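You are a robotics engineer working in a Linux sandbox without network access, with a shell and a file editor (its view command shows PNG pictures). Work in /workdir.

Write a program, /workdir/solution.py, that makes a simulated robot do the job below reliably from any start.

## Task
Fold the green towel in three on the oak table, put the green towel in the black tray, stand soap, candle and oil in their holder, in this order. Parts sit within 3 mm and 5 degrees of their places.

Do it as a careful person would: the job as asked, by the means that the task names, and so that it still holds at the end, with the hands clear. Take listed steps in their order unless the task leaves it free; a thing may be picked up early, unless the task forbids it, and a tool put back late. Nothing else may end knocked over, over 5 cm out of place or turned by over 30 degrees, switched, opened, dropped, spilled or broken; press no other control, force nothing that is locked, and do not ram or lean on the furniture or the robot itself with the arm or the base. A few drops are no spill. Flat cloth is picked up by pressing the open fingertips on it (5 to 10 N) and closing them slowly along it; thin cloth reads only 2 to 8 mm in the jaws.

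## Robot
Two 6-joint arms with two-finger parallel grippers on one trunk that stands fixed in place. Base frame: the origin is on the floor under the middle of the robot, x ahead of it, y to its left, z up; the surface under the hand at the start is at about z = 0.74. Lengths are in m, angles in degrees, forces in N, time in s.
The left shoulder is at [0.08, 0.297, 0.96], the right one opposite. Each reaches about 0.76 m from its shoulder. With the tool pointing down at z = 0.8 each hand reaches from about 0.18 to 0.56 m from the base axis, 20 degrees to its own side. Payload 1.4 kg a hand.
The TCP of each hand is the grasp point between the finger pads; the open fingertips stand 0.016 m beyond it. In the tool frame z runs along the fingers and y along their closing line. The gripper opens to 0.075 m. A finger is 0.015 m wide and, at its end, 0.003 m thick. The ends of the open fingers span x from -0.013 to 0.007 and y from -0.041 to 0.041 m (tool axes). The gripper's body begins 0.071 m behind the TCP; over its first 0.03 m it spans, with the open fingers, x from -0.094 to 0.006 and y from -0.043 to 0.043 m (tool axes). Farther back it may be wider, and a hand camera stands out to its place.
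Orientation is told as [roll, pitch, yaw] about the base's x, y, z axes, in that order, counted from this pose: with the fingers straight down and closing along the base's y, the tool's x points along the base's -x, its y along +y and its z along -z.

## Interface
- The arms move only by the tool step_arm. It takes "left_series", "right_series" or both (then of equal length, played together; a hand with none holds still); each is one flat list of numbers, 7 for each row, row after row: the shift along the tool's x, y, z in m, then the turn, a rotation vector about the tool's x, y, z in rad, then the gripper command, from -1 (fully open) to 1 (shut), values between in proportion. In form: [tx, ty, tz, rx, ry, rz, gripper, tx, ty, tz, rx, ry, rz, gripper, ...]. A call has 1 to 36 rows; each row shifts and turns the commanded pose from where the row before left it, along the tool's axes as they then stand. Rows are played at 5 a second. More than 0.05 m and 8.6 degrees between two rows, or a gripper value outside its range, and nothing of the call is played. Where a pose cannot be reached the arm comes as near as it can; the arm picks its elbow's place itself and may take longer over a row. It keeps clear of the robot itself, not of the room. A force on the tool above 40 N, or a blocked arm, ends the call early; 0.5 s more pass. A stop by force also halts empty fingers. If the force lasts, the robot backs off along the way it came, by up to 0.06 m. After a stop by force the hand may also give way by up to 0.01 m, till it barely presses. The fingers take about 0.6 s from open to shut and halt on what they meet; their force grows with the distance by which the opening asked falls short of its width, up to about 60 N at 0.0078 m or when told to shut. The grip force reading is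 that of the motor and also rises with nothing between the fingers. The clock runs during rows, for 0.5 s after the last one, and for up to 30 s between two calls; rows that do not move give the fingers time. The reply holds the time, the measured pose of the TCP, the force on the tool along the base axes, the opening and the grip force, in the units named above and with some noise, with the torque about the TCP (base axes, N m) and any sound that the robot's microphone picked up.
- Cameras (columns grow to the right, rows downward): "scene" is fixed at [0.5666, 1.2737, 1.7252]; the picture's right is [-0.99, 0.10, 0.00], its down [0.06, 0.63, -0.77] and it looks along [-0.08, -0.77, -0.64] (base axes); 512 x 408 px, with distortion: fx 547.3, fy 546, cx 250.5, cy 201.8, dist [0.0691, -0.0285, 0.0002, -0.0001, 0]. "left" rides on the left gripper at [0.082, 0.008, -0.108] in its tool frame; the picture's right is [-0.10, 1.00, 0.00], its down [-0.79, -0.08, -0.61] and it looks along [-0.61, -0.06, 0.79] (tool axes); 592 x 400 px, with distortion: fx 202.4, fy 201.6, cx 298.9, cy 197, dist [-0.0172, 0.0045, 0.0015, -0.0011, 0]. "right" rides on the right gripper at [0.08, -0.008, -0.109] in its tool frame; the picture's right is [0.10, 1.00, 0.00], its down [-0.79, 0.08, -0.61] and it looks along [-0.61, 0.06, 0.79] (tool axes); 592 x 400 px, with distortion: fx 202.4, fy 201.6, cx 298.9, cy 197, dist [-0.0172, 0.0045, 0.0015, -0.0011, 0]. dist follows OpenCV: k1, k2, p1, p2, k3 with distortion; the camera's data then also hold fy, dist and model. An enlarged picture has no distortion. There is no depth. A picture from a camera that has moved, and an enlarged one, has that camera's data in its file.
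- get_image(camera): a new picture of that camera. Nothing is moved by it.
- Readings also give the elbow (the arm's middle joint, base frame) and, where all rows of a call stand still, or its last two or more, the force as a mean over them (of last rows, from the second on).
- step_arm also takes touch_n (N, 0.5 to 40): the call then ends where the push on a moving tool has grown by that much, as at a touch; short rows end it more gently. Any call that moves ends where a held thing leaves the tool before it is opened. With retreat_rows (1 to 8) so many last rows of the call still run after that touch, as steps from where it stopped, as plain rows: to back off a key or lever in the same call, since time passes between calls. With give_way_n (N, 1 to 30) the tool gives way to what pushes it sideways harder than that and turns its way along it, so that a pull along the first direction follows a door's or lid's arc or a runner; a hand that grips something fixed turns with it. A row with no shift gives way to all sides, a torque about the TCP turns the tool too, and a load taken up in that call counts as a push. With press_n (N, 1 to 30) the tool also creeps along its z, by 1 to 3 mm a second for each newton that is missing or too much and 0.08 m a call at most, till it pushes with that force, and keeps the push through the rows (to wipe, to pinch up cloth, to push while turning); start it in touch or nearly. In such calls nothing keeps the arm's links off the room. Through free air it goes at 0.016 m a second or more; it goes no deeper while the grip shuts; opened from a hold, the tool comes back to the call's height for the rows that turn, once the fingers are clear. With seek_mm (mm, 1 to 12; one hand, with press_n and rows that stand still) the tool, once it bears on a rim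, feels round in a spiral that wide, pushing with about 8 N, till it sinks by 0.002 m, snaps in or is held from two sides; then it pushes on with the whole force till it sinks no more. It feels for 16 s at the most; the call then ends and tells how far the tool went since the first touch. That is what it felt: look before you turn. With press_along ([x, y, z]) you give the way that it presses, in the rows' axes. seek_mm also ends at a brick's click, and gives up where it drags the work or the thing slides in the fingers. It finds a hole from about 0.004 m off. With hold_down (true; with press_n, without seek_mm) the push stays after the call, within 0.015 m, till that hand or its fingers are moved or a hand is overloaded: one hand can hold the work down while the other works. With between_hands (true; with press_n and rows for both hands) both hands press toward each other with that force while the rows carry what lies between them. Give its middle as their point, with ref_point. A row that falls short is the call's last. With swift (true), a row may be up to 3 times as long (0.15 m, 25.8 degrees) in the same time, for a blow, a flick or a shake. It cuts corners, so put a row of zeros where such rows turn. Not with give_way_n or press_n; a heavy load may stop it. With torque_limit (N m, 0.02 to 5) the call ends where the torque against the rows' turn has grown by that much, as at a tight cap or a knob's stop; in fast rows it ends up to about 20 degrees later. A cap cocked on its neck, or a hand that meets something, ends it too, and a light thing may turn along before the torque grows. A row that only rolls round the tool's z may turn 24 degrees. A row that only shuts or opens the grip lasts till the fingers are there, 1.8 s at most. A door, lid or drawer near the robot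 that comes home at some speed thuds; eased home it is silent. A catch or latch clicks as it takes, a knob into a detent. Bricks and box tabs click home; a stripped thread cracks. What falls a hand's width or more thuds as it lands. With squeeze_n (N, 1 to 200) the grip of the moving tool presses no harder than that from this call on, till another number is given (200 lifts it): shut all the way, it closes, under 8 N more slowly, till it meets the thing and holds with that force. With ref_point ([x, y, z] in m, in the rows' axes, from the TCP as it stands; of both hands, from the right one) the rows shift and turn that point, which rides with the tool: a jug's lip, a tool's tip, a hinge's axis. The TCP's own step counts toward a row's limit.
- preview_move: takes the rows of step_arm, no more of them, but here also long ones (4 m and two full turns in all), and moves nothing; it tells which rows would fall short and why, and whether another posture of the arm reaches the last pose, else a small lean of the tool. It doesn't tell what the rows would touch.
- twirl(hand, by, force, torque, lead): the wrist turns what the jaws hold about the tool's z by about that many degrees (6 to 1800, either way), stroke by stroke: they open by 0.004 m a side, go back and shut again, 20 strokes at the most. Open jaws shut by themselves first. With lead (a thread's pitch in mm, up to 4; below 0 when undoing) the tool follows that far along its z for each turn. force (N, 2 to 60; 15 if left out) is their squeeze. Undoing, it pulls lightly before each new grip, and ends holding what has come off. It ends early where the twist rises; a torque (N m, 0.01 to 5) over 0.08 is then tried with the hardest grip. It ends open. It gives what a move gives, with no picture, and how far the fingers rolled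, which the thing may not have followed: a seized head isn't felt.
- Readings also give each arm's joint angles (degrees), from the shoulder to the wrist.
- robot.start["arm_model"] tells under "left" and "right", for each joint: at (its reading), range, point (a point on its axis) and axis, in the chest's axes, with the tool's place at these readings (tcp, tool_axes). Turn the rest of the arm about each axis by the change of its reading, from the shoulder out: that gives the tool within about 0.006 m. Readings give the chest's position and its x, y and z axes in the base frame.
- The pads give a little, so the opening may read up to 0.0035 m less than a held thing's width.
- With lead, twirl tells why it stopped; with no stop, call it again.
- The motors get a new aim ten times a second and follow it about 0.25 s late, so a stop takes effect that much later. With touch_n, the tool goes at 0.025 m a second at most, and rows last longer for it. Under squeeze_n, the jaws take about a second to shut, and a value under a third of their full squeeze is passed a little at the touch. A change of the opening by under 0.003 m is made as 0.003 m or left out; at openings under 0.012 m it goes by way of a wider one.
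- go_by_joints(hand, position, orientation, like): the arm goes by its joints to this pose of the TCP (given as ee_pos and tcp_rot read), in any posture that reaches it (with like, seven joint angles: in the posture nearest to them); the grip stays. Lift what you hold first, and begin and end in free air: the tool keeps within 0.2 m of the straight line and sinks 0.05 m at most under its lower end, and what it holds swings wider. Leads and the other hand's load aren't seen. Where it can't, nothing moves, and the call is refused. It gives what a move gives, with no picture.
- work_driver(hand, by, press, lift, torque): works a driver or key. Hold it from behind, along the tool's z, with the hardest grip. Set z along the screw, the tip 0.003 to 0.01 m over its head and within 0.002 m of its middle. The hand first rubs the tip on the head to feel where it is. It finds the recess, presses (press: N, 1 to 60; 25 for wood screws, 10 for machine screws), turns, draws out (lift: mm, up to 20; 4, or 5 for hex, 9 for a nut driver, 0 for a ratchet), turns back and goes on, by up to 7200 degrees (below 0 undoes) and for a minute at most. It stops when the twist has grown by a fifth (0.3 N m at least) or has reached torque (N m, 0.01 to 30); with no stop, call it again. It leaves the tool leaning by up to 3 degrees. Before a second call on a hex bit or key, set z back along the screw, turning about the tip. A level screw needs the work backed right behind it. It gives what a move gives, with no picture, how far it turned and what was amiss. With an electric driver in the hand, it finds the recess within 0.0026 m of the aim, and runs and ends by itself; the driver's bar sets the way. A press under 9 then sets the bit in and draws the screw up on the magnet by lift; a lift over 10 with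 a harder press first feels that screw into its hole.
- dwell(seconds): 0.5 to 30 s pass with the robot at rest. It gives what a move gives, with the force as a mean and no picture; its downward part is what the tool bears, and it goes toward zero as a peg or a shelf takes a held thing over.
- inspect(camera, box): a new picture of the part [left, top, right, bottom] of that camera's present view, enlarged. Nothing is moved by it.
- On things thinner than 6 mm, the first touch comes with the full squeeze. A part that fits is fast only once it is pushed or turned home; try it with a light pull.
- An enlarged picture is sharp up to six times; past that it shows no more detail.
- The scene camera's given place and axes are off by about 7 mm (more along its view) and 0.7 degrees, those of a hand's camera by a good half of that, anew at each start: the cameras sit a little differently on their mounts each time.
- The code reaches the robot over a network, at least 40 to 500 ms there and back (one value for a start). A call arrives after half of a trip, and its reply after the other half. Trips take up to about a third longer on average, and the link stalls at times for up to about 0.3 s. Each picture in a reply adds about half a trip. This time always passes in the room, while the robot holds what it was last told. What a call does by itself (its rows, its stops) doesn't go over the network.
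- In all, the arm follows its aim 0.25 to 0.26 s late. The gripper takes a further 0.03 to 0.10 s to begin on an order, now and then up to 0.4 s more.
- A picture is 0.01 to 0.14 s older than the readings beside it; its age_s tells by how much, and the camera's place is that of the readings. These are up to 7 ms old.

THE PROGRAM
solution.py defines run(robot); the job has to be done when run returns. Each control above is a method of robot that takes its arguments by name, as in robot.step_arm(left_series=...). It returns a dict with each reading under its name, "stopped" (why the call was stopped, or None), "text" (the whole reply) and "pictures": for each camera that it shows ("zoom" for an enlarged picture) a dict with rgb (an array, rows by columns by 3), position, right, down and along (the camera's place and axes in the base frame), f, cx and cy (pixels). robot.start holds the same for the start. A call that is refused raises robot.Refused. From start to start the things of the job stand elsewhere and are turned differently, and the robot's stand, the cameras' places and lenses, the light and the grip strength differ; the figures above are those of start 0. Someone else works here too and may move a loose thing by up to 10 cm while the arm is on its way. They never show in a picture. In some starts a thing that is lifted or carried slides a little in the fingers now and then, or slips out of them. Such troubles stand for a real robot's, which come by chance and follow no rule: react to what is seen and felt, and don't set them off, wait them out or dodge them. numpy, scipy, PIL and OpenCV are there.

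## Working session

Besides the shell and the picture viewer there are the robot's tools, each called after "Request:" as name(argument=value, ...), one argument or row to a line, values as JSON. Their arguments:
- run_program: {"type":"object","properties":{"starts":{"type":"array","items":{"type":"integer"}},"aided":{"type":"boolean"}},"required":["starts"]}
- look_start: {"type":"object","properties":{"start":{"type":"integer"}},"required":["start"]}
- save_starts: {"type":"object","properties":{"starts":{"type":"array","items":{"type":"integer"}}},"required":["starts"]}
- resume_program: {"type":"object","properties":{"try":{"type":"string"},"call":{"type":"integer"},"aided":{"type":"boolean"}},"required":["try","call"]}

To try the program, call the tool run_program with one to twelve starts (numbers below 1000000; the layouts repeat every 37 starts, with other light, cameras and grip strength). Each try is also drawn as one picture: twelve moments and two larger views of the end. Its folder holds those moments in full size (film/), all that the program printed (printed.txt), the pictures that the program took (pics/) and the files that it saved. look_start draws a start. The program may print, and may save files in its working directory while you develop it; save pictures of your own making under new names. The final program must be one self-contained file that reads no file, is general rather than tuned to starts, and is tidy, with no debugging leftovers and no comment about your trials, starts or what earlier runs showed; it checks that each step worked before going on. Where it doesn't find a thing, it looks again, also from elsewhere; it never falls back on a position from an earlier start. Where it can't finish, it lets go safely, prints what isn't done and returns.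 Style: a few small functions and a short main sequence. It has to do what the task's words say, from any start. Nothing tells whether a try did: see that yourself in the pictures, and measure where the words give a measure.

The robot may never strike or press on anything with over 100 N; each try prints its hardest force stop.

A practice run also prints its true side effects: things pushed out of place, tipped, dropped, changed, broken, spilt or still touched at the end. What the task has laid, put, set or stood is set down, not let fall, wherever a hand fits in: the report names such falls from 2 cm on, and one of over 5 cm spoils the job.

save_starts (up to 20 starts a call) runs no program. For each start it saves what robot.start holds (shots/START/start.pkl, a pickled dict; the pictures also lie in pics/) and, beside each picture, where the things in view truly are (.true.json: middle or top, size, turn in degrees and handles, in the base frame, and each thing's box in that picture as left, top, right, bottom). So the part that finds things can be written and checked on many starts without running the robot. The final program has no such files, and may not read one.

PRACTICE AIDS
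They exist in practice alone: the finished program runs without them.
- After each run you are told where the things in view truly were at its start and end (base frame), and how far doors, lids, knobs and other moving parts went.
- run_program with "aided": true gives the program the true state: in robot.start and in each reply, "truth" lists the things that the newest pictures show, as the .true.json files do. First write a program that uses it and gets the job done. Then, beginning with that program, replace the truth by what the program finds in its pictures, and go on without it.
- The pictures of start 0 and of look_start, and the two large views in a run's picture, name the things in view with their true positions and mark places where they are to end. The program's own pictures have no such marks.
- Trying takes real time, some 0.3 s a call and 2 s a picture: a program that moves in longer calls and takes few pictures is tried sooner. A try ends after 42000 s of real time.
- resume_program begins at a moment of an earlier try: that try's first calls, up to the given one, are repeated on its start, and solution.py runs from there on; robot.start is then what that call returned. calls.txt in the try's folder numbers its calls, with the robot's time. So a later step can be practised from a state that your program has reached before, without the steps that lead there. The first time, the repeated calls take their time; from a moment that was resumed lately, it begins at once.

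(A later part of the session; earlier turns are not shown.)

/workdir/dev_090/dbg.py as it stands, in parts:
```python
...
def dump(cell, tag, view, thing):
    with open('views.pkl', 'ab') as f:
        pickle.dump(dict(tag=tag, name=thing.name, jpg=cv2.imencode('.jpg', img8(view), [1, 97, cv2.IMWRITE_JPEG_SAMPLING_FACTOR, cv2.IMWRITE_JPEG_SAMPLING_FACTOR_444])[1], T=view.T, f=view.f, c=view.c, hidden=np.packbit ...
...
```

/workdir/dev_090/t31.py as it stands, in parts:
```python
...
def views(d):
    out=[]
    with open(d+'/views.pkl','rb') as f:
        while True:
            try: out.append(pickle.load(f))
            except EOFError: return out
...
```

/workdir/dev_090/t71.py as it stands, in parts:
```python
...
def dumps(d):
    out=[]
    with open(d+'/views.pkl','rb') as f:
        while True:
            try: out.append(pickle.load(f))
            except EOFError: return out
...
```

```bash
cd /workdir; cat dev/p1_arm.py; cat dev/x29.py; cat dev/t71.py; cat dev/build.sh dev/final.sh
```

```text
# ---------------------------------------------------------------- cameras and arms

TIP, WIDEST = 0.016, 0.075
CAMERA_PLACE = np.array([0.081, 0.0, -0.109])
DECK, POSTS = np.array([0.17, 0.44, 0.872]), np.array([[0.06, 0.3], [0.0, 0.0], [0.06, -0.3]])
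ELBOW_ROOM = 0.012
USUAL_SAG = rad([0.3, 0.25, 0.6, 0.3])


class Camera:
    """Takes pictures and gives them their calibrated pose."""

    def __init__(self, robot, name, leeway):
        self.robot, self.name = robot, name
        self.leeway, self.errors = leeway, np.zeros(len(leeway))
        self.first = pose_of_picture(robot.start["pictures"][name])
        self.gains = white_balance(robot.start["pictures"][name])

    def look(self):
        return self.view_of(self.robot.get_image(camera=self.name)["pictures"][self.name])

    def zoom(self, view, points):
        """An enlarged picture of the part of the present view that holds some points."""
        pixels = np.clip(view.pixels(points), 0, view.size - 1)
        half = (view.size - 1) / 2 * np.clip((np.ptp(pixels, axis=0) / view.size).max(), 1 / 6, 1)
        middle = np.clip((pixels.min(0) + pixels.max(0)) / 2, half, view.size - 1 - half)
        reply = self.robot.inspect(camera=self.name, box=[int(v) for v in np.r_[middle - half, middle + half]])
        return self.view_of(reply["pictures"]["zoom"], view)

    def view_of(self, picture, whole=None):
        view = View(picture, self.gains)
        view.source, view.lens = self, (whole or view).stated
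        view.T = self.camera_pose(view)
        return view


class SceneCamera(Camera):
    def __init__(self, robot):
        super().__init__(robot, "scene", np.r_[0.007, 0.007, 0.012, rad([0.7, 0.7, 0.7, 1.5])])

    def camera_pose(self, view):
        return upright(0, self.errors[6]) @ self.first @ motion(self.errors) @ inverse(self.first) @ view.stated


def gravity_loads(q):
    """How hard gravity turns the four joints that carry the hand, each on a scale of about one."""
    pitch = q[1] + q[2] + q[3] + FOREARM_KINK - np.pi
    hand = -0.8 * np.sin(pitch) - 0.1 * np.cos(pitch)
    fore = np.sin(q[1] + q[2]) + 0.35 * hand
    return np.array([np.sin(q[1]) + 0.6 * fore, fore, hand, -np.sin(q[4]) * np.cos(pitch)])


def hand_parts(width):
    """The two fingers and the body of the gripper, as corners of convex shapes in the tool frame."""
    finger = np.array([[x, width / 2 + y, z] for z, xs, thick in (
        (TIP, (-0.011, 0.005), 0.003), (-0.04, (-0.025, 0.011), 0.017), (-0.064, (-0.03, 0.011), 0.021))
        for x in xs for y in (0, thick)])
    return finger, finger * [1, -1, 1], np.array(list(product((-0.094, 0.01), (-0.043, 0.043), (-0.067, -0.1))))


CAMERA_BODY = np.array(list(product((0.064, 0.1), (-0.024, 0.024), (-0.095, -0.13))))
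ENVELOPE = np.vstack([list(product(np.linspace(*xs, 4), np.linspace(-half, half, 5), zs)) for xs, half, zs in (
    ((-0.011, 0.005), 0.039, [TIP]), ((-0.018, 0.008), 0.046, [-0.012]), ((-0.088, 0.01), 0.062, [-0.047, -0.079]),
    ((0.065, 0.096), 0.008, [-0.112, -0.135]), ((-0.061, -0.027), 0.017, [-0.13, -0.16, -0.19]))])


@lru_cache(None)
def hand_faces(width):
    return [ConvexHull(part).equations for part in hand_parts(width) + (CAMERA_BODY,)]


def clearance(T, width, points):
    """How far a hand with this opening keeps from some points."""
    local = apply(inverse(T), points)
    return min((local @ faces[:, :3].T + faces[:, 3]).max(1).min(initial=1.0) for faces in hand_faces(round(width, 3)))


def lowest_point(T):
    return apply(T, np.vstack(hand_parts(WIDEST) + (CAMERA_BODY,)))[:, 2].min()


class Arm(Camera):
    """An arm with its hand camera. Its errors are those of the joints, their sag, the camera and the shoulder."""

    def __init__(self, robot, name):
        super().__init__(robot, name, np.r_[rad([1.0] * 3 + [2.0] * 3), rad([0.3] * 4), [0.005] * 3, rad([0.4] * 3),
                                            [0.002] * 3, rad([0.4, 0.9, 0.3])])
        self.side = 1 if name == "left" else -1
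        self.shoulder = np.array([0.06, 0.3 * self.side, 0.96])
        self.opening, self.other, self.wall = WIDEST, None, pose([2.0, 0, 0])
        self.take(robot.start)
        self.mount = inverse(self.read) @ self.first

    def take(self, reply):
        axes = Rotation.from_euler("xyz", reply[self.name + "_tcp_rot"], degrees=True).as_matrix() @ DOWN
        self.read = pose(reply[self.name + "_ee_pos"], axes)
        self.width = reply[self.name + "_grip_width"]

    def slip(self, q):
        return self.errors[:6] + np.r_[0, (USUAL_SAG + self.errors[6:10]) * gravity_loads(q), 0]

    def stand(self):
        return pose(self.shoulder) @ motion(self.errors[16:]) @ pose(-self.shoulder)

    def to_true(self, read):
        q = joints_for(self.shoulder, read)[0]
        return self.stand() @ pose_for(self.shoulder, q + self.slip(q))

    def to_read(self, T):
        q = joints_for(self.shoulder, inverse(self.stand()) @ T)[0]
        return pose_for(self.shoulder, q - self.slip(q))

    @property
    def T(self):
        return self.to_true(self.read)

    @property
    def tip(self):
        return apply(self.T, TIP * UP)

    def hand_pose(self, view):
        return self.to_true(view.lens @ inverse(self.mount))

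    def camera_pose(self, view):
        on_mount = pose(CAMERA_PLACE) @ motion(self.errors[10:16]) @ pose(-CAMERA_PLACE) @ self.mount
        return self.hand_pose(view) @ on_mount @ inverse(view.lens) @ view.stated

    def view_of(self, picture, whole=None):
        view = super().view_of(picture, whole)
        view.hand = self.hand_pose(view)
        view.hidden = np.any([view.cover(apply(view.hand, part), view.f[0] / 60) for part in hand_parts(self.width)], 0)
        return view

    def slack(self, T):
        return joints_for(self.shoulder, T, self.errors[:6])[1]

    def within_range(self, read):
        """A pose as read, leant outward about the fingertips or else bent, as far as the joints' ranges ask."""
        tip, axis = pose(apply(read, TIP * UP)), heading(self.bearing(read[:3, 3]) - np.pi / 2)
        leant = (tip @ pose(0, turn(lean * axis)) @ inverse(tip) @ read for lean in rad(np.arange(0, 15, 0.5)))
        bent = pose_for(self.shoulder, np.clip(joints_for(self.shoulder, read)[0], *JOINT_RANGE))
        return next((T for T in leant if joints_for(self.shoulder, T)[1] >= 0), bent)

    def bearing(self, point):
        return azimuth(point - self.shoulder)

    def nearer(self, point, reach):
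        """The shift toward the shoulder that brings a point within some reach."""
        return min(reach - norm((point - self.shoulder)[:2]), 0) * heading(self.bearing(point))

    def balls(self, T):
        """Balls (x, y, z, radius) that enclose the arm in a pose."""
        q = joints_for(self.shoulder, T)[0]
        out = heading(q[0])
        elbow = self.shoulder + (0.02 + UPPER_ARM * np.sin(q[1])) * out + UPPER_ARM * np.cos(q[1]) * UP
        wrist = elbow + FOREARM * (np.sin(q[1] + q[2]) * out + np.cos(q[1] + q[2]) * UP)
        links = np.vstack([np.linspace(self.shoulder, elbow, 5), np.linspace(elbow, wrist, 6)[1:]])
        hand = apply(T, [WRIST, [-0.044, 0, -0.1], [-0.005, 0, -0.045], [0, 0, 0], [0.03, 0, -0.12], CAMERA_PLACE])
        motor = hand[0] + 0.06 * np.cross(unit(hand[0] - wrist), heading(q[0] + np.pi / 2))
        return np.column_stack([np.vstack([links, motor, hand]), [0.045] * 8 + [0.052, 0.055, 0.045, 0.045, 0.062, 0.042, 0.025, 0.025, 0.034]])

    def reaches(self, T, slack=8):
        """Whether a pose lies well within the joints' ranges and keeps the hand off the wall and the robot's body."""
        if self.slack(T) < slack or apply(inverse(self.wall) @ T, ENVELOPE)[:, 0].max() > 0:
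            return False
        hand = apply(self.to_read(T), ENVELOPE)
        return (np.abs(hand) > DECK).any(1).all() and distance.cdist(hand[:, :2], POSTS).min() > 0.07

    def off_wall(self, T):
        """A pose, drawn back till the whole arm is on this side of the wall."""
        balls = np.vstack([self.balls(T), np.pad(apply(T, ENVELOPE), ((0, 0), (0, 1)))])
        return shifted(T, -(apply(inverse(self.wall), balls[:, :3])[:, 0] + balls[:, 3]).max(initial=0) * self.wall[:3, 0])

    def allows(self, T, slack=8, room=ELBOW_ROOM):
        """Whether it reaches a pose clear of the other arm, as that stands now."""
        return self.reaches(T, slack) and gap_between({self: T, self.other: self.other.T}) > room

    def eased(self, T):
        """A pose, or else the nearest one farther out or farther to the arm's own side that it allows."""
        out, aside = heading(self.bearing(T[:3, 3])), np.array([0.0, self.side, 0.0])
        steps = sorted(product(np.arange(0, 0.11, 0.02), repeat=2), key=sum)
        return next((U for U in (shifted(T, a * out + b * aside) for a, b in steps) if self.allows(U, 2)), T)

    def leaning(self, point, yaw=None, least=0, slack=8):
        """The pose with the fingertips at a point, leaning out or in no more than it must; None out of reach."""
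        toward = self.bearing(point)
        for tilt in rad(np.r_[least:125:2, -2:-40:-2]):
            T = pose(point, tool(toward if yaw is None else yaw, tilt, toward)) @ pose(-TIP * UP)
            if self.slack(T) >= slack:
                return T
        return None

    def raised(self, T, height):
        """A pose lifted till the whole hand is above a height, leaning outward where the reach asks for it."""
        axis, least = heading(self.bearing(T[:3, 3]) - np.pi / 2), min(self.slack(T), 6)
        leant = [pose(T[:3, 3], turn(lean * axis) @ T[:3, :3]) for lean in rad(range(0, 60, 3))]
        lifted = (shifted(U, max(height - lowest_point(U), 0) * UP) for U in leant)
        return next((U for U in lifted if self.slack(U) >= least - 0.01), shifted(T, max(height - lowest_point(T), 0) * UP))

    def parked(self):
        return self.leaning(self.shoulder + 0.25 * heading(self.side * rad(100)) + 0.05 * UP, least=16)

    def arc(self, T, start=None, count=12):
        """Poses on the way to a pose on which all joints turn evenly."""
        a, b = (joints_for(self.shoulder, end)[0] for end in (self.T if start is None else start, T))
        return [pose_for(self.shoulder, q) for q in np.linspace(a, b, count + 1)[1:]]


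def gap_between(poses):
    """How far the two arms keep from each other in the given poses."""
    a, b = (arm.balls(arm.to_read(T)) for arm, T in poses.items())
    return float((np.linalg.norm(a[:, None, :3] - b[:, :3], axis=-1) - a[:, None, 3] - b[:, 3]).min())


# ---------------------------------------------------------------- motion

def play(rows, **options):
    """Play rows of (pose as read, opening) for one arm or both; returns why it stopped early, or None."""
    last = {arm: arm.read for arm in rows}
    for first in range(0, len(next(iter(rows.values()))), 36):
        series = {arm: [] for arm in rows}
        for arm in rows:
            for T, arm.opening in rows[arm][first:first + 36]:
                series[arm] += [*apply(inverse(last[arm]), T[:3, 3]), *turn_between(last[arm], T),
                                np.clip(1 - 2 * arm.opening / WIDEST, -1, 1)]
                last[arm] = T
        try:
            reply = arm.robot.step_arm(**{a.name + "_series": [float(v) for v in series[a]] for a in rows}, **options)
        except arm.robot.Refused as refusal:
            raise Failed(f"a move was refused: {refusal}")
        for arm in rows:
            arm.take(reply)
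        if reply["stopped"]:
            return reply["stopped"]
    return None


def rows_along(paths, step, rest):
    """Rows that take arms in step through lists of true poses, and then let them rest."""
    stations = {arm: [arm.read] + [arm.to_read(T) for T in path] for arm, path in paths.items()}
    lengths = np.max([[max(norm(b[:3, 3] - a[:3, 3]) / step, norm(turn_between(a, b)) / min(0.13, 5 * step), 1e-6)
                       for a, b in zip(poses, poses[1:])] for poses in stations.values()], axis=0)
    marks = np.r_[0, np.cumsum(lengths)]
    places = np.interp(np.linspace(0, marks[-1], int(marks[-1]) + 2)[1:], marks, np.arange(len(marks)))
    rows, last = {arm: [] for arm in paths}, {arm: arm.read for arm in paths}
    for place in np.r_[places, [places[-1]] * rest]:
        i = min(int(place), len(lengths) - 1)
        now = {arm: arm.within_range(arm.off_wall(blend(poses[i], poses[i + 1], place - i))) for arm, poses in stations.items()}
        parts = 1 + int(max(max(norm((T - last[arm])[:3, 3]) / 0.049, norm(turn_between(T, last[arm])) / 0.148) for arm, T in now.items()))
        for arm, T in now.items():
            rows[arm] += [(blend(last[arm], T, (part + 1) / parts), arm.opening) for part in range(parts)]
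        last = now
    return rows


def move(paths, step=0.04, rest=0):
    """Take one arm, or both in step, through lists of true poses, by rows no longer than step."""
    for _ in range(2):
        stopped = play(rows_along(paths, step, rest))
        if stopped:
            raise Failed("a move was stopped: " + stopped)
        paths = {arm: path[-1:] for arm, path in paths.items()}
        short = max(norm((arm.T - path[0])[:3, 3]) for arm, path in paths.items())
        if not 0.03 < short < 0.09:
            break
        log('OFF', round(short, 3)) #D
    if short > 0.03:
        raise Failed("a hand did not get where it was sent")


def settle(arm, T, within=0.001):
    """Go straight to a nearby pose, and make up for what the soft joints fall short by, unless something is in the way."""
    gaps = [np.inf]
    for _ in range(4):
        move({arm: [T]}, step=0.02, rest=1)
        gaps.append(norm((arm.T - T)[:3, 3]))
        if not within < gaps[-1] < max(0.7 * gaps[-2], 0.003):
            return


def set_jaws(arms, opening, rows=4, **options):
    return play({arm: [(arm.read, value) for value in np.linspace(min(arm.width, WIDEST), opening, rows + 1)[1:]]
                 for arm in arms}, **options)


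def press(arms, force, openings, wiggle=0.0):
    """Let hands sink straight down till they bear on something with a force, while the jaws take some openings."""
    rows = {arm: [(shifted(arm.read, wiggle * (i < 9) * heading(1.4 * i)) @ pose([0.0006 * (i % 2 == 0), 0, 0]), value)
                  for i, value in enumerate(openings)] for arm in arms}
    return play(rows, press_n=force, press_along=[float(v) for v in -unit(sum(arm.T[2, :3] for arm in arms))])
def experiment(robot):
    now = robot.start; robot.start = pickle.load(open('/workdir/shots/2074/start.pkl', 'rb')); cell = Cell(robot); cell.extra = {}
    e, _ = pickle.load(open('/workdir/runs/082_start2074/replay_cal.pkl', 'rb'))
    for c, x in zip((cell.left, cell.right, cell.scene), e): c.errors = x
    for k, T in pickle.load(open('/workdir/tmp/s2074.pkl', 'rb')).items(): cell.things[k].T = T
    cell.lane = pose([0.45, -0.2, TABLE])
    for it in cell.items[:1]: cell.seated[it] = pose([*SEATS[it.name], PLATE])
    cell.left.wall = cell.right.wall = cell.table.T @ pose([TABLE_SIZE[0] / 2, 0, 0])
    for a in cell.arms: a.take(now)
    persist(cell, lambda cell, n: do_item(cell, n + 1), 4)
    persist(cell, do_item, 4)
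    park(*cell.arms); cell.scene.look()
exec(open('/workdir/dev/off.py').read())
def dumps(d):
    out=[]
    with open(d+'/views.pkl','rb') as f:
        while True:
            try: out.append(pickle.load(f))
            except EOFError: return out
def view_of(d):
    v=View.__new__(View); v.T,v.f,v.c,v.dist=d['T'],d['f'],d['c'],np.zeros(5); v.rgb=cv2.imdecode(d['jpg'],1).astype(np.float32)/255
    v.size=np.array(v.rgb.shape[1::-1]); v.hidden=np.unpackbits(d['hidden'])[:v.size.prod()].reshape(v.rgb.shape[:2])>0; return v
def fit_picture(v,T):
    im=img(v); im[v.hidden]//=2
    for l in [rectangle(HOLDER_SIZE,PLATE)]+[rectangle(s, PLATE + h, SEATS[n]) if not r else ring(r, PLATE + h, SEATS[n]) for n, (s, r, h) in RIMS.items()]: draw(im,v,apply(T,l))
    return im
#!/bin/bash
cd /workdir; cat dev/p[0-9]_*.py dev/dbg.py dev/$1.py > solution.py; python -m py_compile solution.py
python /workdir/dev/undef.py
#!/bin/bash
cd /workdir; cat dev/p[0-9]_*.py | grep -v ' #D$' > solution.py; python -m py_compile solution.py
python /workdir/dev/undef.py; python -m pyflakes solution.py 2>/dev/null; wc solution.py
```

```bash
cd /workdir; cat dev/dbg.py; cat dev/off.py; cat dev/p4_cell.py; nproc
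```

```text
# ---- development harness (not part of the final program)
import sys, time, pickle, traceback, os
np.set_printoptions(precision=3, suppress=True, linewidth=220)
NAMES={'table':'oak table','tray':'black tray','holder':'stone holder','soap':'guest soap','candle':'votive candle','oil':'bath oil','towel':'green towel'}
class Spy:
    def __init__(s, robot):
        s.r, s.start, s.Refused, s.n, s.truth, s.t0 = robot, robot.start, robot.Refused, 0, {}, time.time()
        s.note(robot.start)
    def note(s, r):
        for t in r.get('truth', []) or []: s.truth[t['name']] = t
    def __getattr__(s, name):
        def call(**kw):
            t = time.time(); r = getattr(s.r, name)(**kw); s.n += 1; s.note(r)
            if 'time' in r and 'left_ee_pos' in r:
                arms = [a for a in ('left', 'right') if a + '_series' in kw]
                extra = [l for l in r['text'].split('\n') if 'short' in l or not l.startswith(('left', 'right', 'chest', 'time', 'stopped'))]
                print('  #%d t=%.0f/%.0f' % (s.n, r['time'], time.time() - s.t0), *['%s%d %s w%.1f F%s' % (a[0].upper(), len(kw[a + '_series']) // 7, np.array(r[a + '_ee_pos']), 1000 * r[a + '_grip_width'], np.round(r[a + '_ft_force']).astype(int)) for a in arms],
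                      {k: v for k, v in kw.items() if 'series' not in k} or '', (r['stopped'] or '')[:110], extra or '', [r[a + '_joint angles'] for a in arms] if 'force on' in (r['stopped'] or '') or 'blocked' in (r['stopped'] or '') or 'short by' in r['text'] else '')
            return r
        return call
def log(*a): print(' '.join(map(str, a)).replace('np.float64', '').replace('array', ''))
def save_state(cell, tag):
    d = dict(n=cell.robot.n, read=[a.read[:3, 3] for a in cell.arms], first=cell.scene.first, errors=[c.errors for c in (cell.left, cell.right, cell.scene)], things={k: t.T for k, t in cell.things.items()},
             opening=[a.opening for a in cell.arms], start=cell.robot.start, extra=getattr(cell, 'extra', {}), lane=cell.lane, homes={t.name: T for t, T in cell.homes.items()}, seated={i.name: T for i, T in cell.seated.items()})
    pickle.dump(d, open('state_%s.pkl' % tag, 'wb')); pickle.dump(d, open('state_%s.%d.pkl' % (tag, cell.robot.n), 'wb')); print('STATE', tag, 'call', cell.robot.n)
def load_state(robot, tag):
    """Find the saved state that belongs to this resumed moment."""
    import glob
    now = robot.start
    for f in sorted(glob.glob('/workdir/runs/*/state_%s.*pkl' % tag), reverse=True):
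        d = pickle.load(open(f, 'rb'))
        if 'read' not in d or max(norm(p - now[a + '_ee_pos']) for p, a in zip(d['read'], ('left', 'right'))) > 0.004: continue
        print('loaded', f)
        robot.start = d['start']; cell = Cell(robot); robot.n = d['n']
        for c, e in zip((cell.left, cell.right, cell.scene), d['errors']): c.errors = e
        for k, T in d['things'].items(): cell.things[k].T = T
        cell.homes = {cell.things[n]: T for n, T in d.get('homes', {}).items()}
        for a, o in zip(cell.arms, d['opening']): a.take(now); a.opening = o
        cell.extra, cell.lane = d['extra'], d.get('lane'); cell.seated.update({cell.things[n]: T for n, T in d.get('seated', {}).items()})
        cell.left.wall = cell.right.wall = cell.table.T @ pose([TABLE_SIZE[0] / 2, 0, 0])
        return cell
def truth(cell, name):
    return cell.robot.truth.get(NAMES[name])
def mine(cell, p):
    """True points in the calibrated frame."""
    return apply(upright(0, cell.scene.errors[6]), p) + getattr(cell, 'extra', {}).get('gauge', 0)
def report_things(cell):
    cell.extra['gauge'] = 0
    cell.extra['gauge'] = at(np.mean([cell.things[n].T[:3, 3] - mine(cell, truth(cell, n)['centre']) for n in ('soap', 'candle')], 0), 0)
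    for n, t in cell.things.items():
        k = truth(cell, n) or (cell.robot.truth.get('guest tray') if n == 'tray' else None)
        if k and t.T is not None:
            print('   ', n, ((t.T[:2, 3] - mine(cell, k.get('centre', k.get('top')))[:2]) * 1000).round(1),
                  round(wrap(np.degrees(azimuth(t.T[:3, 0]) - cell.scene.errors[6]) - k['yaw'] - (90 if n in ('table', 'tray') else 0), 360 if n == 'holder' else 180), 1))
def img8(v): return np.ascontiguousarray((np.clip(v.rgb if hasattr(v, 'rgb') else v, 0, 1) * 255).astype(np.uint8))
SHOT = [0]
def shot(im, tag):
    SHOT[0] += 1; cv2.imwrite('dbg_%02d_%s.png' % (SHOT[0], tag), (im if getattr(im, 'dtype', 0) == np.uint8 else img8(im))[..., ::-1])
def run(robot):
    sys.stdout = open('log.txt', 'w', buffering=1)
    try: experiment(Spy(robot))
    except Exception: traceback.print_exc(file=sys.stdout); print('EXC', file=sys.stderr)
def corners(cell, tag=None, c=None, size=0.36):
    v = cell.scene.look()
    t = truth(cell, 'towel')
    k = mine(cell, np.array(t['own_corners'])) if t else np.zeros((0, 3))
    if tag:
        m = np.array(c)
        z = cell.scene.zoom(v, [m + d for d in ring(size, 0, count=8) * 0.8] + [m + [0, 0, 0.1]]); im = img8(z)
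        for i, p in enumerate(z.pixels(k)): cv2.putText(im, str(i), tuple(np.clip(p, -999, 999).astype(int)), 0, 0.5, (255, 0, 0), 1)
        shot(im, tag)
    return k
def handshot(arm, tag):
    shot(img8(arm.look())[:300, 100:490].copy(), tag)
def show_plan(cell, plan, tag, marks=()):
    """Top view: robot at the bottom, its left on the left."""
    im = np.zeros((*plan.grid.shape[:2], 3), np.uint8)
    for v in plan.views:
        px = v.pixels(plan.grid); ok = v.shows(px, 1) & (sample(hidden_by_robot(cell, v), px) < 0.5); im[ok] = img8(sample(v.rgb, px))[ok]
    cv2.drawContours(im, cv2.findContours(plan.mask.astype(np.uint8), cv2.RETR_LIST, cv2.CHAIN_APPROX_NONE)[0], -1, (0, 0, 255), 1)
    px = lambda p: tuple(int(round(a)) for a in plan.cell_of(p))
    for tip in plan.tips: cv2.line(im, px(tip.point), px(tip.point + 0.03 * tip.inward), (0, 255, 255), 1)
    for p in marks: cv2.circle(im, px(p), 7, (255, 255, 255), 1)
    t = truth(cell, 'towel')
    if t:
        for i, p in enumerate(mine(cell, np.array(t['own_corners']))): cv2.circle(im, px(p), 2, (255, 0, 0) if p[2] < 0.76 else (255, 0, 255), -1)
    im = np.ascontiguousarray(im.transpose(1, 0, 2)[::-1, ::-1])
    shot(im, tag)
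    if tag in ('heap', 'trail', 'flaps', 'close'):
        with open('plans.pkl', 'ab') as f: pickle.dump(dict(tag=tag, n=SHOT[0], mid=plan.grid.mean((0, 1)), masks=np.packbits([plan.mask, plan.cream, plan.unseen, plan.wood], axis=-1), loop=plan.loop, marks=marks, hands=[a.tip for a in cell.arms], k=mine(cell, np.array(t['own_corners'])) if t else None), f)
def true_pose(cell, thing):
    k = truth(cell, thing.name)
    if k and 'gauge' in cell.extra: return upright(mine(cell, k.get('centre', k.get('top'))), rad(k.get('yaw', 0)) + cell.scene.errors[6])
def true_error(cell, thing):
    T = true_pose(cell, thing)
    if T is not None: return np.r_[1000 * (thing.middle - T[:3, 3]), wrap(np.degrees(azimuth(thing.T[:3, 0]) - azimuth(T[:3, 0])), 180) * (thing.name in ('soap', 'holder'))].round(1)
def true_in_holder(cell, item):
    H, T = true_pose(cell, cell.holder), true_pose(cell, item)
    if T is not None:
        R = inverse(H) @ T; return item.name, (1000 * (R[:2, 3] - SEATS[item.name])).round(1), round(T[2, 3] - item.size[2] / 2 - TABLE, 4), round(wrap(np.degrees(azimuth(R[:3, 0])), 180), 1)
def show_fit(view, things, tag):
    im = img8(view); im[view.hidden] //= 2
    for t in things:
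        loops = [t.outline(view)] + ([rectangle(s, PLATE + h, SEATS[n]) if not r else ring(r, PLATE + h, SEATS[n]) for n, (s, r, h) in RIMS.items()] if t.name == 'holder' else [])
        for l in loops: cv2.polylines(im, [(np.clip(view.pixels(apply(t.T, l)), -1e4, 1e4) * 16).round().astype(np.int32)], True, (0, 255, 255), 1, cv2.LINE_AA, 4)
    shot(im, tag)
def in_tray(cell):
    t = truth(cell, 'towel')
    if not t: return ''
    F = true_pose(cell, cell.tray); F = F if F is not None else cell.tray.T @ upright(0, np.pi / 2)
    return (1000 * apply(inverse(F), mine(cell, t['centre']))[:2]).round()
def attempt(f, *a):
    try: return f(*a) or True
    except Failed as e: print('FAILED', f.__name__, e, [x.name for x in traceback.extract_tb(e.__traceback__)][1:])
def grips(cell):
    if 'truth' not in cell.robot.start: return ''
    k = corners(cell); out = []
    for a in filter(holds_cloth, cell.arms):
        d = np.linalg.norm(k - a.tip, axis=1); out.append('%s:c%d@%d' % (a.name[0], d.argmin(), 1000 * d.min()))
    return ' '.join(out)
def pack_truth(cell):
    t = truth(cell, 'towel')
    if not t: return ''
    k = mine(cell, np.array(t['own_corners'])); lo = k[np.argsort(k[:, 2])[:2]]; e = lo[0] - lo[1]; F = upright(at(lo.mean(0), TABLE), azimuth(e))
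    k = apply(inverse(F), k[np.argsort(k[:, 2])]); k[:, 1] = abs(k[:, 1])
    return (1000 * k).round().astype(int).tolist(), t['lies_open'], t['top_z']
def dump(cell, tag, view, thing):
    with open('views.pkl', 'ab') as f:
        pickle.dump(dict(tag=tag, name=thing.name, jpg=cv2.imencode('.jpg', img8(view), [1, 97, cv2.IMWRITE_JPEG_SAMPLING_FACTOR, cv2.IMWRITE_JPEG_SAMPLING_FACTOR_444])[1], T=view.T, f=view.f, c=view.c, hidden=np.packbits(view.hidden), hand=getattr(view, 'hand', None), things={k: t.T for k, t in cell.things.items()}, true=true_pose(cell, thing), raw=truth(cell, thing.name)), f)
def in_lane(cell):
    if 'truth' not in cell.robot.start: return ''
    k = apply(inverse(cell.lane), corners(cell)); k = k[np.argsort(k[:, 2])]
    k = np.vstack([p[np.argsort(-p[:, 1])] for p in (k[:2], k[2:])])
    return (1000 * k).round().astype(int).tolist()
def start_number(robot):
    p = np.array(robot.start['pictures']['scene']['position'])
    return min(map(int, os.listdir('/workdir/shots')), key=lambda n: norm(p - pickle.load(open('/workdir/shots/%d/start.pkl' % n, 'rb'))['pictures']['scene']['position']))
def quick_cell(robot):
    """A cell with the calibration of an earlier run of the same start."""
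    import glob
    cell = Cell(robot); cell.extra = {}; print('START', start_number(robot))
    for f in sorted(glob.glob('/workdir/runs/*/state_cal.pkl'), reverse=True):
        try: d = pickle.load(open(f, 'rb'))
        except Exception: continue
        if 'first' in d and np.allclose(d['first'], cell.scene.first) and len(d['errors'][0]) == len(cell.left.errors):
            for c, e in zip((cell.left, cell.right, cell.scene), d['errors']): c.errors = e
            for k, T in d['things'].items(): cell.things[k].T = T
            cell.extra = d['extra']; break
    else:
        persist(cell, get_bearings, 3)
        if 'truth' in robot.start: report_things(cell)
    cell.left.wall = cell.right.wall = cell.table.T @ pose([TABLE_SIZE[0] / 2, 0, 0]); log('TABLE', cell.table.T[:2, 3], round(np.degrees(azimuth(cell.table.T[:3, 0])), 1))
    save_state(cell, 'cal')
    return cell
def hang_shot(cell, holder, tag):
    arm = holder.other; ims = []
    for place in ([0.3, 0.28 * arm.side, holder.tip[2] - 0.17], [0.58, 0.25 * arm.side, holder.tip[2] - 0.17]):
        place = np.array(place); toward = azimuth(holder.tip - place)
        T = max((pose(place, tool(toward + rad(d), rad(t))) for d in (0, 10, -10, 20, -20) for t in (105, 95)), key=lambda T: min(arm.slack(T), 3))
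        try: move({arm: arm.arc(T)}, rest=1)
        except Failed: pass
        ims.append(img8(arm.look())[:290, 170:430][::-1, ::-1])
    shot(np.ascontiguousarray(np.hstack(ims)), tag)
    log('CORNERS', tag, (1000 * (corners(cell) - holder.tip)).round().astype(int).tolist())
def tauten(cell, n=10):
    L, R = cell.arms; pulls = []; d = unit(at(L.tip - R.tip, 0)); out = []
    for i in range(n):
        r = cell.robot.step_arm(left_series=[*(L.read[:3, :3].T @ d * 0.004), 0, 0, 0, 1] + [0, 0, 0, 0, 0, 0, 1], right_series=[*(R.read[:3, :3].T @ d * -0.004), 0, 0, 0, 1] + [0, 0, 0, 0, 0, 0, 1])
        L.take(r); R.take(r); pulls.append((np.array(r['right_ft_force']) - r['left_ft_force']) @ d / 2)
        out.append('%.3f:%.1f' % (norm(L.tip - R.tip), pulls[-1]))
        if pulls[-1] > min(pulls) + 3.5: break
    print('tauten', *out)
    return norm(L.tip - R.tip)
def corner_error(cell, p):
    t = truth(cell, 'towel')
    if not t: return ''
    k = mine(cell, np.array(t['own_corners'])); return (1000 * (p - k[np.linalg.norm(k - p, axis=1).argmin()])).round().astype(int)
# offline helpers
import glob
exec(''.join(open(f).read() for f in sorted(glob.glob('/workdir/dev/p[0-9]_*.py'))))
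import pickle,json,time,sys
from PIL import Image
np.set_printoptions(precision=3,suppress=True,linewidth=220)
NAMES={'table':'oak table','tray':'black tray','holder':'stone holder','soap':'guest soap','candle':'votive candle','oil':'bath oil','towel':'green towel'}
def load(d):
    out=[]
    with open(d+'/dump.pkl','rb') as f:
        while True:
            try: out.append(pickle.load(f))
            except EOFError: return out
class Fake:
    def __init__(s,start): s.start=start
def img(v): return np.ascontiguousarray((np.clip(v.rgb,0,1)*255).astype(np.uint8))
def sheet(ims,cols,w,path='/workdir/tmp/a.png'):
    h=max(int(im.shape[0]*w/im.shape[1]) for im in ims);W=Image.new('RGB',(w*min(cols,len(ims)),h*((len(ims)+cols-1)//cols)))
    for k,im in enumerate(ims): W.paste(Image.fromarray(im).resize((w,int(im.shape[0]*w/im.shape[1])),Image.LANCZOS),(w*(k%cols),h*(k//cols)))
    W.save(path)
def draw(im,v,pts,col=(0,255,255),closed=True):
    cv2.polylines(im,[(np.clip(v.pixels(pts),-1e4,1e4)*16).round().astype(np.int32)],closed,col,1,cv2.LINE_AA,4)
def true_things(truth):
    th=new_things();tr={t['name']:t for t in truth}
    for n,t in th.items():
        k=tr.get(NAMES[n]) or (tr.get('guest tray') if n=='tray' else None)
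        if k: t.T=upright(at(k.get('centre',k.get('top')),TABLE),rad(k['yaw']+(90 if n in('table','tray') else 0)))
    return th
def picture(f):
    p=json.load(open(f[:-4]+'.json'));p['rgb']=np.asarray(Image.open(f).convert('RGB'));return p
def fake_cell(st): return Cell(Fake(pickle.load(open(f'/workdir/shots/{st}/start.pkl','rb'))))
def run_cell(d,tag='cal'):
    s=pickle.load(open(f'{d}/state_{tag}.pkl','rb')); c=Cell(Fake(s['start']))
    for cam,e in zip((c.left,c.right,c.scene),s['errors']): cam.errors=e
    for k,T in s['things'].items(): c.things[k].T=T
    return c


# ---------------------------------------------------------------- the work place

CLEAR = TABLE + 0.13
TRUNK = rectangle(2 * DECK, DECK[2] - 0.01), np.vstack([ring(0.04, DECK[2]), ring(0.04, 1.45)])


class Cell:
    """The robot and what it knows of the things on the table."""

    def __init__(self, robot):
        self.robot = robot
        self.left, self.right = self.arms = Arm(robot, "left"), Arm(robot, "right")
        self.left.other, self.right.other = self.right, self.left
        self.scene = SceneCamera(robot)
        self.things, self.lane, self.heap = new_things(), None, np.zeros((0, 3))
        self.folded, self.homes, self.bad_holds = False, {}, []
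        self.items = [self.things[name] for name in ITEMS]
        self.table, self.tray, self.holder = (self.things[name] for name in ("table", "tray", "holder"))
        self.seated = self.holder.load

    def obstacles(self, *left_out):
        return np.vstack([thing.skin for thing in self.things.values() if thing not in left_out + (self.table,)])


def way_to(arm, T):
    """Poses that lead up from the table, across above all things, and down to a pose."""
    start = arm.raised(arm.T, CLEAR)
    return [start] + [arm.eased(arm.raised(station, CLEAR)) for station in arm.arc(arm.raised(T, CLEAR), start)] + [T]


def travel(goals, rest=0):
    move({arm: way_to(arm, T) for arm, T in goals.items()}, step=0.045, rest=rest)


def park(*arms):
    """Take arms out of the way, first apart if they stand close together."""
    if len(arms) == 2 and gap_between({arm: arm.T for arm in arms}) < 0.03:
        move({arm: [shifted(arm.T, [0, 0.035 * arm.side, 0.005])] for arm in arms})
    goals = {arm: arm.parked() for arm in arms if norm(arm.T[:3, 3] - arm.parked()[:3, 3]) > 0.03}
    if goals:
        travel(goals)


def look_down(arm, point, height=0.32):
    """Take a hand over a point of the table, or as near to that as it can, and look at the point."""
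    toward = arm.bearing(point)
    for back, aside, lower in sorted(product(np.arange(-0.1, 0.4, 0.03), np.arange(0, 0.2, 0.03), (0, 0.04, 0.08, 0.12)), key=norm):
        place = at(point, TABLE + height - lower) - back * heading(toward) + [0, aside * arm.side, 0]
        T = looking_at(at(point, TABLE), place, toward)
        if arm.allows(T) and all(arm.allows(U, -20, 0.035) for U in arm.arc(T)[-5:]):
            travel({arm: T}, rest=1)
            return arm.look()
    raise Failed(f"the {arm.name} hand finds no place to look from")


def surroundings(thing, border):
    return (thing.points[:, None] + ring(border, 0, count=8)).reshape(-1, 3)


def hidden_by_robot(cell, view):
    """The pixels of a view that the robot itself may take up."""
    image = view.hidden.astype(np.uint8)
    for part in TRUNK if view.source is cell.scene else ():
        image |= view.cover(part)
    for arm in cell.arms:
        balls = arm.balls(arm.T)[:10 if arm is view.source else None]
        for ball in balls[apply(inverse(view.T), balls[:, :3])[:, 2] > 0.1]:
            middle = np.clip(view.pixels(ball[:3]), -1e4, 1e4).astype(int).tolist()
            cv2.circle(image, middle, int(ball[3] * view.scale(ball[:3])), 1, -1)
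    return image > 0


def hidden_by_items(cell, thing, view, border):
    """The pixels of a view in which items may stand before a thing."""
    hidden, eye = np.zeros_like(view.hidden), view.T[:3, 3]
    for item in cell.items:
        before = thing is cell.holder or norm(item.middle - eye) < norm(thing.middle - eye)
        if before and apply(inverse(view.T), item.middle)[2] > 0:
            hidden |= view.cover(item.points, border * view.scale(item.middle))
    return hidden


def hidden_by_load(cell, thing, view):
    """For the holder, the pixels of a view in which the items stand or lie in it, on it or beside it."""
    load = [item for item in cell.items if thing is cell.holder and item.T is not None]
    return np.any([view.cover(item.points, 0.004 * view.scale(item.middle)) for item in load], 0)


def close_view(cell, camera, thing, border=0.03):
    """An enlarged view of a thing, without the parts that the arms or other items hide."""
    view = camera.zoom(camera.look(), surroundings(thing, border))
    view.hidden = hidden_by_robot(cell, view) | hidden_by_items(cell, thing, view, 0.003)
    return view


def spot(cell, thing, view):
    return {"tray": spot_tray, "holder": spot_holder}.get(thing.name, spot_item)(thing, view, cell.table)


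def scene_views(cell, view):
    """The scene camera's view and enlarged parts of it that cover the table, each with the whole view."""
    yield view, view
    for y, x in product((0.4, 0.05, -0.35), (-0.17, 0.17)):
        yield cell.scene.zoom(view, apply(cell.table.T, rectangle((0.42, 0.46), 0.03, (x, y)))), view


def nearest_arm(cell, point):
    return min(cell.arms, key=lambda arm: norm(point - arm.shoulder))


def hand_views(cell, first):
    """Views of the whole table from the hands' cameras, beginning at a point."""
    points = apply(cell.table.T, list(product((-0.24, -0.06, 0.12), (0.35, 0.0, -0.35), [0.0])))
    for point in [first] + sorted(points, key=lambda point: norm(point - first)):
        arm = nearest_arm(cell, point)
        park(arm.other)
        yield (look_down(arm, point),) * 2


def find(cell, thing, overview, roughly):
    """Look for a thing with the scene camera, then with the hands' cameras; returns a close view that it matches well enough."""
    before, large = thing.T, thing is cell.tray
    for part, whole in chain(scene_views(cell, overview), hand_views(cell, (cell.table if before is None else thing).middle)):
        part.hidden = hidden_by_robot(cell, part) | hidden_by_load(cell, thing, part)
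        if spot(cell, thing, part):
            close = whole.source.zoom(whole, surroundings(thing, 0.04))
            behind_robot = hidden_by_robot(cell, close)
            close.hidden = behind_robot | hidden_by_load(cell, thing, close)
            share = sharpen(thing, close, 0.0 if close.source is cell.scene or close.source.errors.any() else 0.012)
            shown = sample(~behind_robot, close.pixels(thing.skin)).mean()
            log('find', thing.name, whole.source.name, round(share, 2), round(shown, 2)); dump(cell, 'find', close, thing) #D
            if (roughly or share >= LEAST_MATCH[thing.name]) and shown > (0.45 if large else 0.8):
                park(*cell.arms)
                return close
        thing.T = before
    raise Failed(f"the {thing.name} is not to be seen")


def survey(cell, things, roughly=False):
    """Find some things, with the arms out of the way; returns a view of each."""
    park(*cell.arms)
    overview = cell.scene.look()
    return {thing: find(cell, thing, overview, roughly) for thing in things}


def survey_all(cell):
    """Find the table and all things on it; returns a view of each."""
    park(*cell.arms)
    view = cell.scene.look()
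    view.hidden = hidden_by_robot(cell, view)
    cell.table.T = best_rectangle(view, cell.table, view.mask("wood") * 0.5, rad(np.arange(-60, 61, 2)), 0.012)[1]
    refine(cell.table, [view], (0.03, 0.015, 0.008))
    cell.left.wall = cell.right.wall = cell.table.T @ pose([TABLE_SIZE[0] / 2, 0, 0])
    return {cell.table: view, **survey(cell, [cell.tray, cell.holder] + cell.items)}


def tour(cell, arm):
    """Views of the things from many poses of one hand."""
    views = []
    for T in tour_poses(arm, cell.things):
        travel({arm: T}, rest=1)
        views.append(arm.look())
    park(arm)
    return views


def get_bearings(cell, failures):
    """Find all things, and calibrate the arms and cameras on them while none of them moves."""
    for camera in (*cell.arms, cell.scene) if failures else ():
        camera.errors, cell.holder.T = 0 * camera.errors, None
    misfit = calibrate(survey_all(cell), [tour(cell, arm) for arm in cell.arms], cell.things)
    places = {thing: thing.middle for thing in [cell.tray, cell.holder] + cell.items[:2]}
    survey_all(cell)
    log("misfit", misfit, [round(1000 * norm(thing.middle - place)) for thing, place in places.items()]) #D
    if misfit > 1 or any(norm(thing.middle - place) > 0.012 for thing, place in places.items()):
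        raise Failed("the cameras' views do not agree")
2
```

```bash
cd /workdir; cat dev/p0_core.py | sed -n 1,276p
```

```text
"""Fold the towel in three, lay it in the tray, then stand soap, candle and oil in their holder."""
from collections import namedtuple
from contextlib import contextmanager, suppress
from functools import cached_property, lru_cache
from itertools import chain, permutations, product

import cv2
import numpy as np
from scipy import ndimage, optimize
from scipy.spatial import ConvexHull, distance
from scipy.spatial.transform import Rotation

TABLE = 0.74
TABLE_SIZE = (0.69, 1.18)
TRAY_SIZE = (0.359, 0.229)
UP = np.array([0.0, 0.0, 1.0])
DOWN = np.diag([-1.0, 1.0, -1.0])
rad = np.radians


class Failed(Exception):
    """A step did not work."""


# ---------------------------------------------------------------- geometry

def norm(v):
    return float(np.linalg.norm(v))


def unit(v):
    return np.asarray(v, float) / max(norm(v), 1e-12)


def heading(angle):
    return np.array([np.cos(angle), np.sin(angle), 0.0])


def azimuth(v):
    return float(np.arctan2(v[1], v[0]))


def wrap(angle, period=2 * np.pi):
    return (angle + period / 2) % period - period / 2


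def at(point, z):
    return np.array([point[0], point[1], z], float)


def turn(vector):
    return cv2.Rodrigues(np.array(vector, float))[0]


def turn_between(a, b):
    return Rotation.from_matrix(a[:3, :3].T @ b[:3, :3]).as_rotvec()


def pose(p, R=np.eye(3)):
    T = np.eye(4)
    T[:3, :3], T[:3, 3] = R, p
    return T


def motion(x):
    """The pose given by a shift and a rotation vector."""
    return pose(x[:3], turn(x[3:6]))


def upright(p, yaw):
    return pose(p, turn(yaw * UP))


def inverse(T):
    return pose(-T[:3, :3].T @ T[:3, 3], T[:3, :3].T)


def shifted(T, by):
    return pose(T[:3, 3] + by, T[:3, :3])


def blend(a, b, share):
    return pose(a[:3, 3] + share * (b[:3, 3] - a[:3, 3]), a[:3, :3] @ turn(share * turn_between(a, b)))


def apply(T, points):
    return np.asarray(points, float) @ T[:3, :3].T + T[:3, 3]


def tool(yaw, tilt=0.0, toward=None):
    """Tool axes: fingers down, turned by yaw, then leaning by tilt so that they point toward an azimuth."""
    toward = yaw if toward is None else toward
    return turn(tilt * heading(toward - np.pi / 2)) @ turn(yaw * UP) @ DOWN


def outside(T, size, points):
    """Signed distance in the plane from a rectangle to points; below zero inside it."""
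    d = np.abs(apply(inverse(T), points)[..., :2]) - np.array(size[:2]) / 2
    return np.linalg.norm(np.maximum(d, 0), axis=-1) + np.minimum(d.max(-1), 0)


def ring(radius, z, centre=(0, 0), count=32):
    a = np.linspace(0, 2 * np.pi, count, endpoint=False)
    return np.column_stack([centre[0] + radius * np.cos(a), centre[1] + radius * np.sin(a), np.full(count, z)])


def rectangle(size, z=0.0, centre=(0, 0)):
    return np.array([[centre[0] + a * size[0] / 2, centre[1] + b * size[1] / 2, z]
                     for a, b in ((1, 1), (-1, 1), (-1, -1), (1, -1))])


def along_loop(loop, step):
    """Points spread along a closed polygon, and its direction at each."""
    points, ways = [], []
    for a, b in zip(loop, np.roll(loop, -1, 0)):
        count = max(1, round(norm(b - a) / step))
        points += [a + (b - a) * (i + 0.5) / count for i in range(count)]
        ways += [unit(b - a)] * count
    return np.array(points), np.array(ways)


# ---------------------------------------------------------------- kinematics

UPPER_ARM, FOREARM, WRIST_DROP = 0.264, 0.25224, 0.074
WRIST = np.array([-0.044, 0.0, -0.1663])
FOREARM_KINK = rad(13.76)
JOINT_RANGE = rad([[-140, -60, 26, -88, -88, -118], [140, 118, 146, 88, 88, 118]])


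def joints_for(shoulder, T, offsets=0.0):
    """Joint angles for a tool pose, and the degrees left to the nearest limit (below zero: out of reach)."""
    w = apply(T, WRIST) - shoulder
    swing = azimuth(w)
    M = turn(-swing * UP) @ T[:3, :3]
    pitch = np.arctan2(-M[0, 2], -M[2, 2])
    r = np.hypot(w[0], w[1]) - 0.02 + WRIST_DROP * np.sin(pitch)
    h = w[2] + WRIST_DROP * np.cos(pitch)
    c = (r * r + h * h - UPPER_ARM ** 2 - FOREARM ** 2) / (2 * UPPER_ARM * FOREARM)
    bend = np.arccos(np.clip(c, -1, 1))
    lift = np.arctan2(r, h) - np.arctan2(FOREARM * np.sin(bend), UPPER_ARM + FOREARM * np.cos(bend))
    q = np.array([swing, lift, bend, wrap(np.pi + pitch - lift - bend - FOREARM_KINK),
                  np.arcsin(np.clip(M[1, 2], -1, 1)), np.arctan2(-M[1, 0], M[1, 1])])
    slack = np.degrees(min((q - offsets - JOINT_RANGE[0]).min(), (JOINT_RANGE[1] - q + offsets).min()))
    return q, slack - 100 * max(abs(c) - 1, 0)


def pose_for(shoulder, q):
    pitch = q[1] + q[2] + q[3] + FOREARM_KINK - np.pi
    r = 0.02 + UPPER_ARM * np.sin(q[1]) + FOREARM * np.sin(q[1] + q[2]) - WRIST_DROP * np.sin(pitch)
    h = UPPER_ARM * np.cos(q[1]) + FOREARM * np.cos(q[1] + q[2]) - WRIST_DROP * np.cos(pitch)
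    R = turn(q[0] * UP) @ turn([0, pitch, 0]) @ turn([q[4], 0, 0]) @ turn(q[5] * UP) @ DOWN
    return pose(shoulder + r * heading(q[0]) + h * UP - R @ WRIST, R)


# ---------------------------------------------------------------- pictures

WOOD = np.array([1.0, 0.72, 0.42])


def pose_of_picture(picture):
    axes = np.column_stack([picture[key] for key in ("right", "down", "along")])
    return pose(picture["position"], Rotation.from_matrix(axes).as_matrix())


class View:
    """A picture with its camera model and the colour classes of its pixels."""

    def __init__(self, picture, gains=1.0):
        self.rgb = (picture["rgb"] * (np.ones(3) * gains / 255)).astype(np.float32)
        self.size = np.array(self.rgb.shape[1::-1])
        self.stated = self.T = pose_of_picture(picture)
        self.f = np.array([picture["f"], picture.get("fy", picture["f"])], float)
        self.c = np.array([picture["cx"], picture["cy"]], float)
        self.dist = np.array(picture.get("dist", np.zeros(5)), float)
        self.hidden = np.zeros(self.rgb.shape[:2], bool)

    def pixels(self, points, T=None):
        local = apply(inverse(self.T if T is None else T), points)
        x, y = np.moveaxis(local[..., :2] / np.maximum(local[..., 2:], 1e-3), -1, 0)
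        k1, k2, p1, p2, k3 = self.dist
        r2 = np.minimum(x * x + y * y, 4.0)
        gain = 1 + r2 * (k1 + r2 * (k2 + r2 * k3))
        near = r2 < 4.0
        u = x * gain + near * (2 * p1 * x * y + p2 * (r2 + 2 * x * x))
        v = y * gain + near * (2 * p2 * x * y + p1 * (r2 + 2 * y * y))
        return np.stack([u, v], -1) * self.f + self.c

    def rays(self, pixels):
        plain = (np.asarray(pixels, float) - self.c) / self.f
        flat = cv2.undistortPoints(plain.reshape(-1, 1, 2), np.eye(3), self.dist).reshape(plain.shape)
        return np.concatenate([flat, np.ones_like(flat[..., :1])], -1) @ self.T[:3, :3].T

    def on_plane(self, pixels, z=TABLE):
        rays = self.rays(pixels)
        return self.T[:3, 3] + rays * (z - self.T[2, 3]) / np.minimum(rays[..., 2:], -1e-3)

    def shows(self, pixels, border=0):
        return np.all((pixels >= border) & (pixels <= self.size - 1 - border), axis=-1)

    def scale(self, point):
        """Pixels per metre at a point."""
        return self.f[0] / max(apply(inverse(self.T), point)[2], 0.02)

    def cover(self, points, border=0):
        """The pixels covered by the convex hull of some points, with a border so many pixels wide."""
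        image = np.zeros(self.size[::-1], np.uint8)
        loop = cv2.convexHull(np.clip(self.pixels(points), -1e4, 1e4).round().astype(np.int32))
        cv2.fillConvexPoly(image, loop, 1)
        cv2.polylines(image, [loop], True, 1, int(np.clip(2 * border, 1, 250)))
        return image > 0

    @cached_property
    def smooth(self):
        return cv2.split(cv2.GaussianBlur(self.rgb, (0, 0), 0.7))

    @cached_property
    def hsv(self):
        return cv2.split(cv2.cvtColor(cv2.merge(self.smooth), cv2.COLOR_RGB2HSV))

    def mask(self, colour):
        h, s, v = self.hsv
        return {"wood": lambda: (h > 26) & (h < 40) & (s > 0.49) & (s < 0.75) & (v > 0.3),
                "bare": lambda: (h > 22) & (h < 42) & (s > 0.46) & (v > 0.2),
                "black": lambda: (v < 0.2) | ((s < 0.4) & (v < 0.62) & ((h < 50) | (s < 0.15))),
                "towel": lambda: (h > 38) & (h < 170) & (np.log(cv2.merge(self.smooth) + 0.02) @ [-0.62, 1, -0.38] > 0.06),
                "hem": lambda: (h > 20) & (h < 70) & (s > 0.1) & (s < 0.46) & (v > 0.3),
                "soap": lambda: (h > 265) & (h < 358) & (s > 0.12) & (s < 0.55) & (v > 0.2),
                "candle": lambda: ((h < 21) | (h > 355)) & (s > 0.58) & (v > 0.25),
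                "oil": lambda: (h > 205) & (h < 262) & (s > 0.35) & (v > 0.12)}[colour]()

    def contrast(self, name):
        """An image in which the named thing is brighter than what lies round it; what is hidden is left out."""
        r, g, b = self.smooth
        image = {"table": lambda: r - b, "tray": lambda: b - r, "holder": lambda: b,
                 "stone": lambda: np.where(b < 1.15 * g + 0.02, b / (g + 0.1), np.nan),
                 "soap": lambda: np.clip(3 * (b - g) / (r + g + b + 0.1), -0.15, 0.12),
                 "candle": lambda: np.clip((r - 1.5 * g) / (r + g + 0.1), -0.03, 0.2),
                 "oil": lambda: np.clip((b - 0.42 * r) / (r + b + 0.04) + np.maximum(0.5 - r / np.median(r), 0), -0.03, 0.35),
                 }[name]()
        return np.where(self.hidden, np.nan, image)


def sample(image, pixels):
    """Values of an image at pixels, zero outside of it."""
    pixels = np.clip(pixels, -1e4, 1e4).astype(np.float32)
    grid = pixels if pixels.ndim == 3 else pixels[None]
    values = cv2.remap(np.asarray(image, np.float32), grid, None, cv2.INTER_LINEAR)
    return values if pixels.ndim == 3 else values[0]


def plan_grid(T, half, step):
    """A square grid of points in the x-y plane of a pose; columns run along its x."""
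    line = np.arange(-round(half / step), round(half / step) + 1) * step
    x, y = np.meshgrid(line, line)
    return apply(T, np.stack([x, y, 0 * x], -1))


def white_balance(picture):
    """Gains that give the oak its usual colour in this camera."""
    view = View(picture)
    colours = sample(view.rgb, view.pixels(plan_grid(pose([0.53, -0.1, TABLE]), 0.25, 0.005))).reshape(-1, 3)
    oak = colours[(colours[:, 0] > 1.5 * colours[:, 2]) & (colours[:, 0] > 1.15 * colours[:, 1]) & (colours[:, 0] > 0.3)]
    return WOOD / np.median(oak / oak[:, :1], axis=0) if len(oak) > 50 else np.ones(3)


def blobs(mask, least):
    """Pixel lists of a mask's connected parts, the largest first."""
    count, labels, stats, _ = cv2.connectedComponentsWithStats(mask.astype(np.uint8))
    order = sorted(range(1, count), key=lambda i: -stats[i, cv2.CC_STAT_AREA])
    return [np.argwhere(labels == i)[:, ::-1].astype(float) for i in order if stats[i, cv2.CC_STAT_AREA] >= least]


def hull_middle(pixels):
    """Centre and area of the convex hull of some pixels."""
    m = cv2.moments(cv2.convexHull((pixels - pixels[0]).astype(np.float32)))
    return pixels[0] + np.array([m["m10"], m["m01"]]) / max(m["m00"], 1e-9), m["m00"]
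```

```bash
cd /workdir; cat > dev/t100.py <<'EOF'
exec(open('/workdir/dev/t71.py').read())
import os
out=[]
for d in sorted(glob.glob('runs/*/views.pkl')):
    r=os.path.dirname(d)
    if int(os.path.basename(r)[:3])<45: continue
    try: ds=dumps(r)
    except Exception as e: print(r,e); continue
    last=None
    for i,k in enumerate(ds):
        if k['tag']=='seat': last=k
        if k['tag']=='placed' and k.get('hand') is not None:
            k['run']=r; k['i']=i; out.append(k)
pickle.dump(out,open('tmp/placed.pkl','wb'))
import collections
print(collections.Counter(k['name'] for k in out))
for k in out:
    if k['raw']:
        z=k['raw']['centre'][2]-{'soap':.786,'candle':.783,'oil':.798}[k['name']]
        if abs(z)>0.0015: print(k['run'],k['i'],k['name'],round(z,4),k['raw'])
EOF
python dev/t100.py
```

```text
Counter({'soap': 109, 'candle': 104, 'oil': 95})
runs/050_start304 60 soap 0.005 {'name': 'guest soap', 'centre': [0.707, 0.225, 0.791], 'size': [0.06, 0.018, 0.06], 'yaw': -33.0, 'tilt': 169, 'foot_top_z': [0.756, 0.826]}
runs/055_start4 33 candle 0.004 {'name': 'votive candle', 'centre': [0.658, 0.069, 0.787], 'size': [0.046, 0.046, 0.055], 'yaw': -23.0, 'tilt': 113, 'foot_top_z': [0.752, 0.822]}
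```

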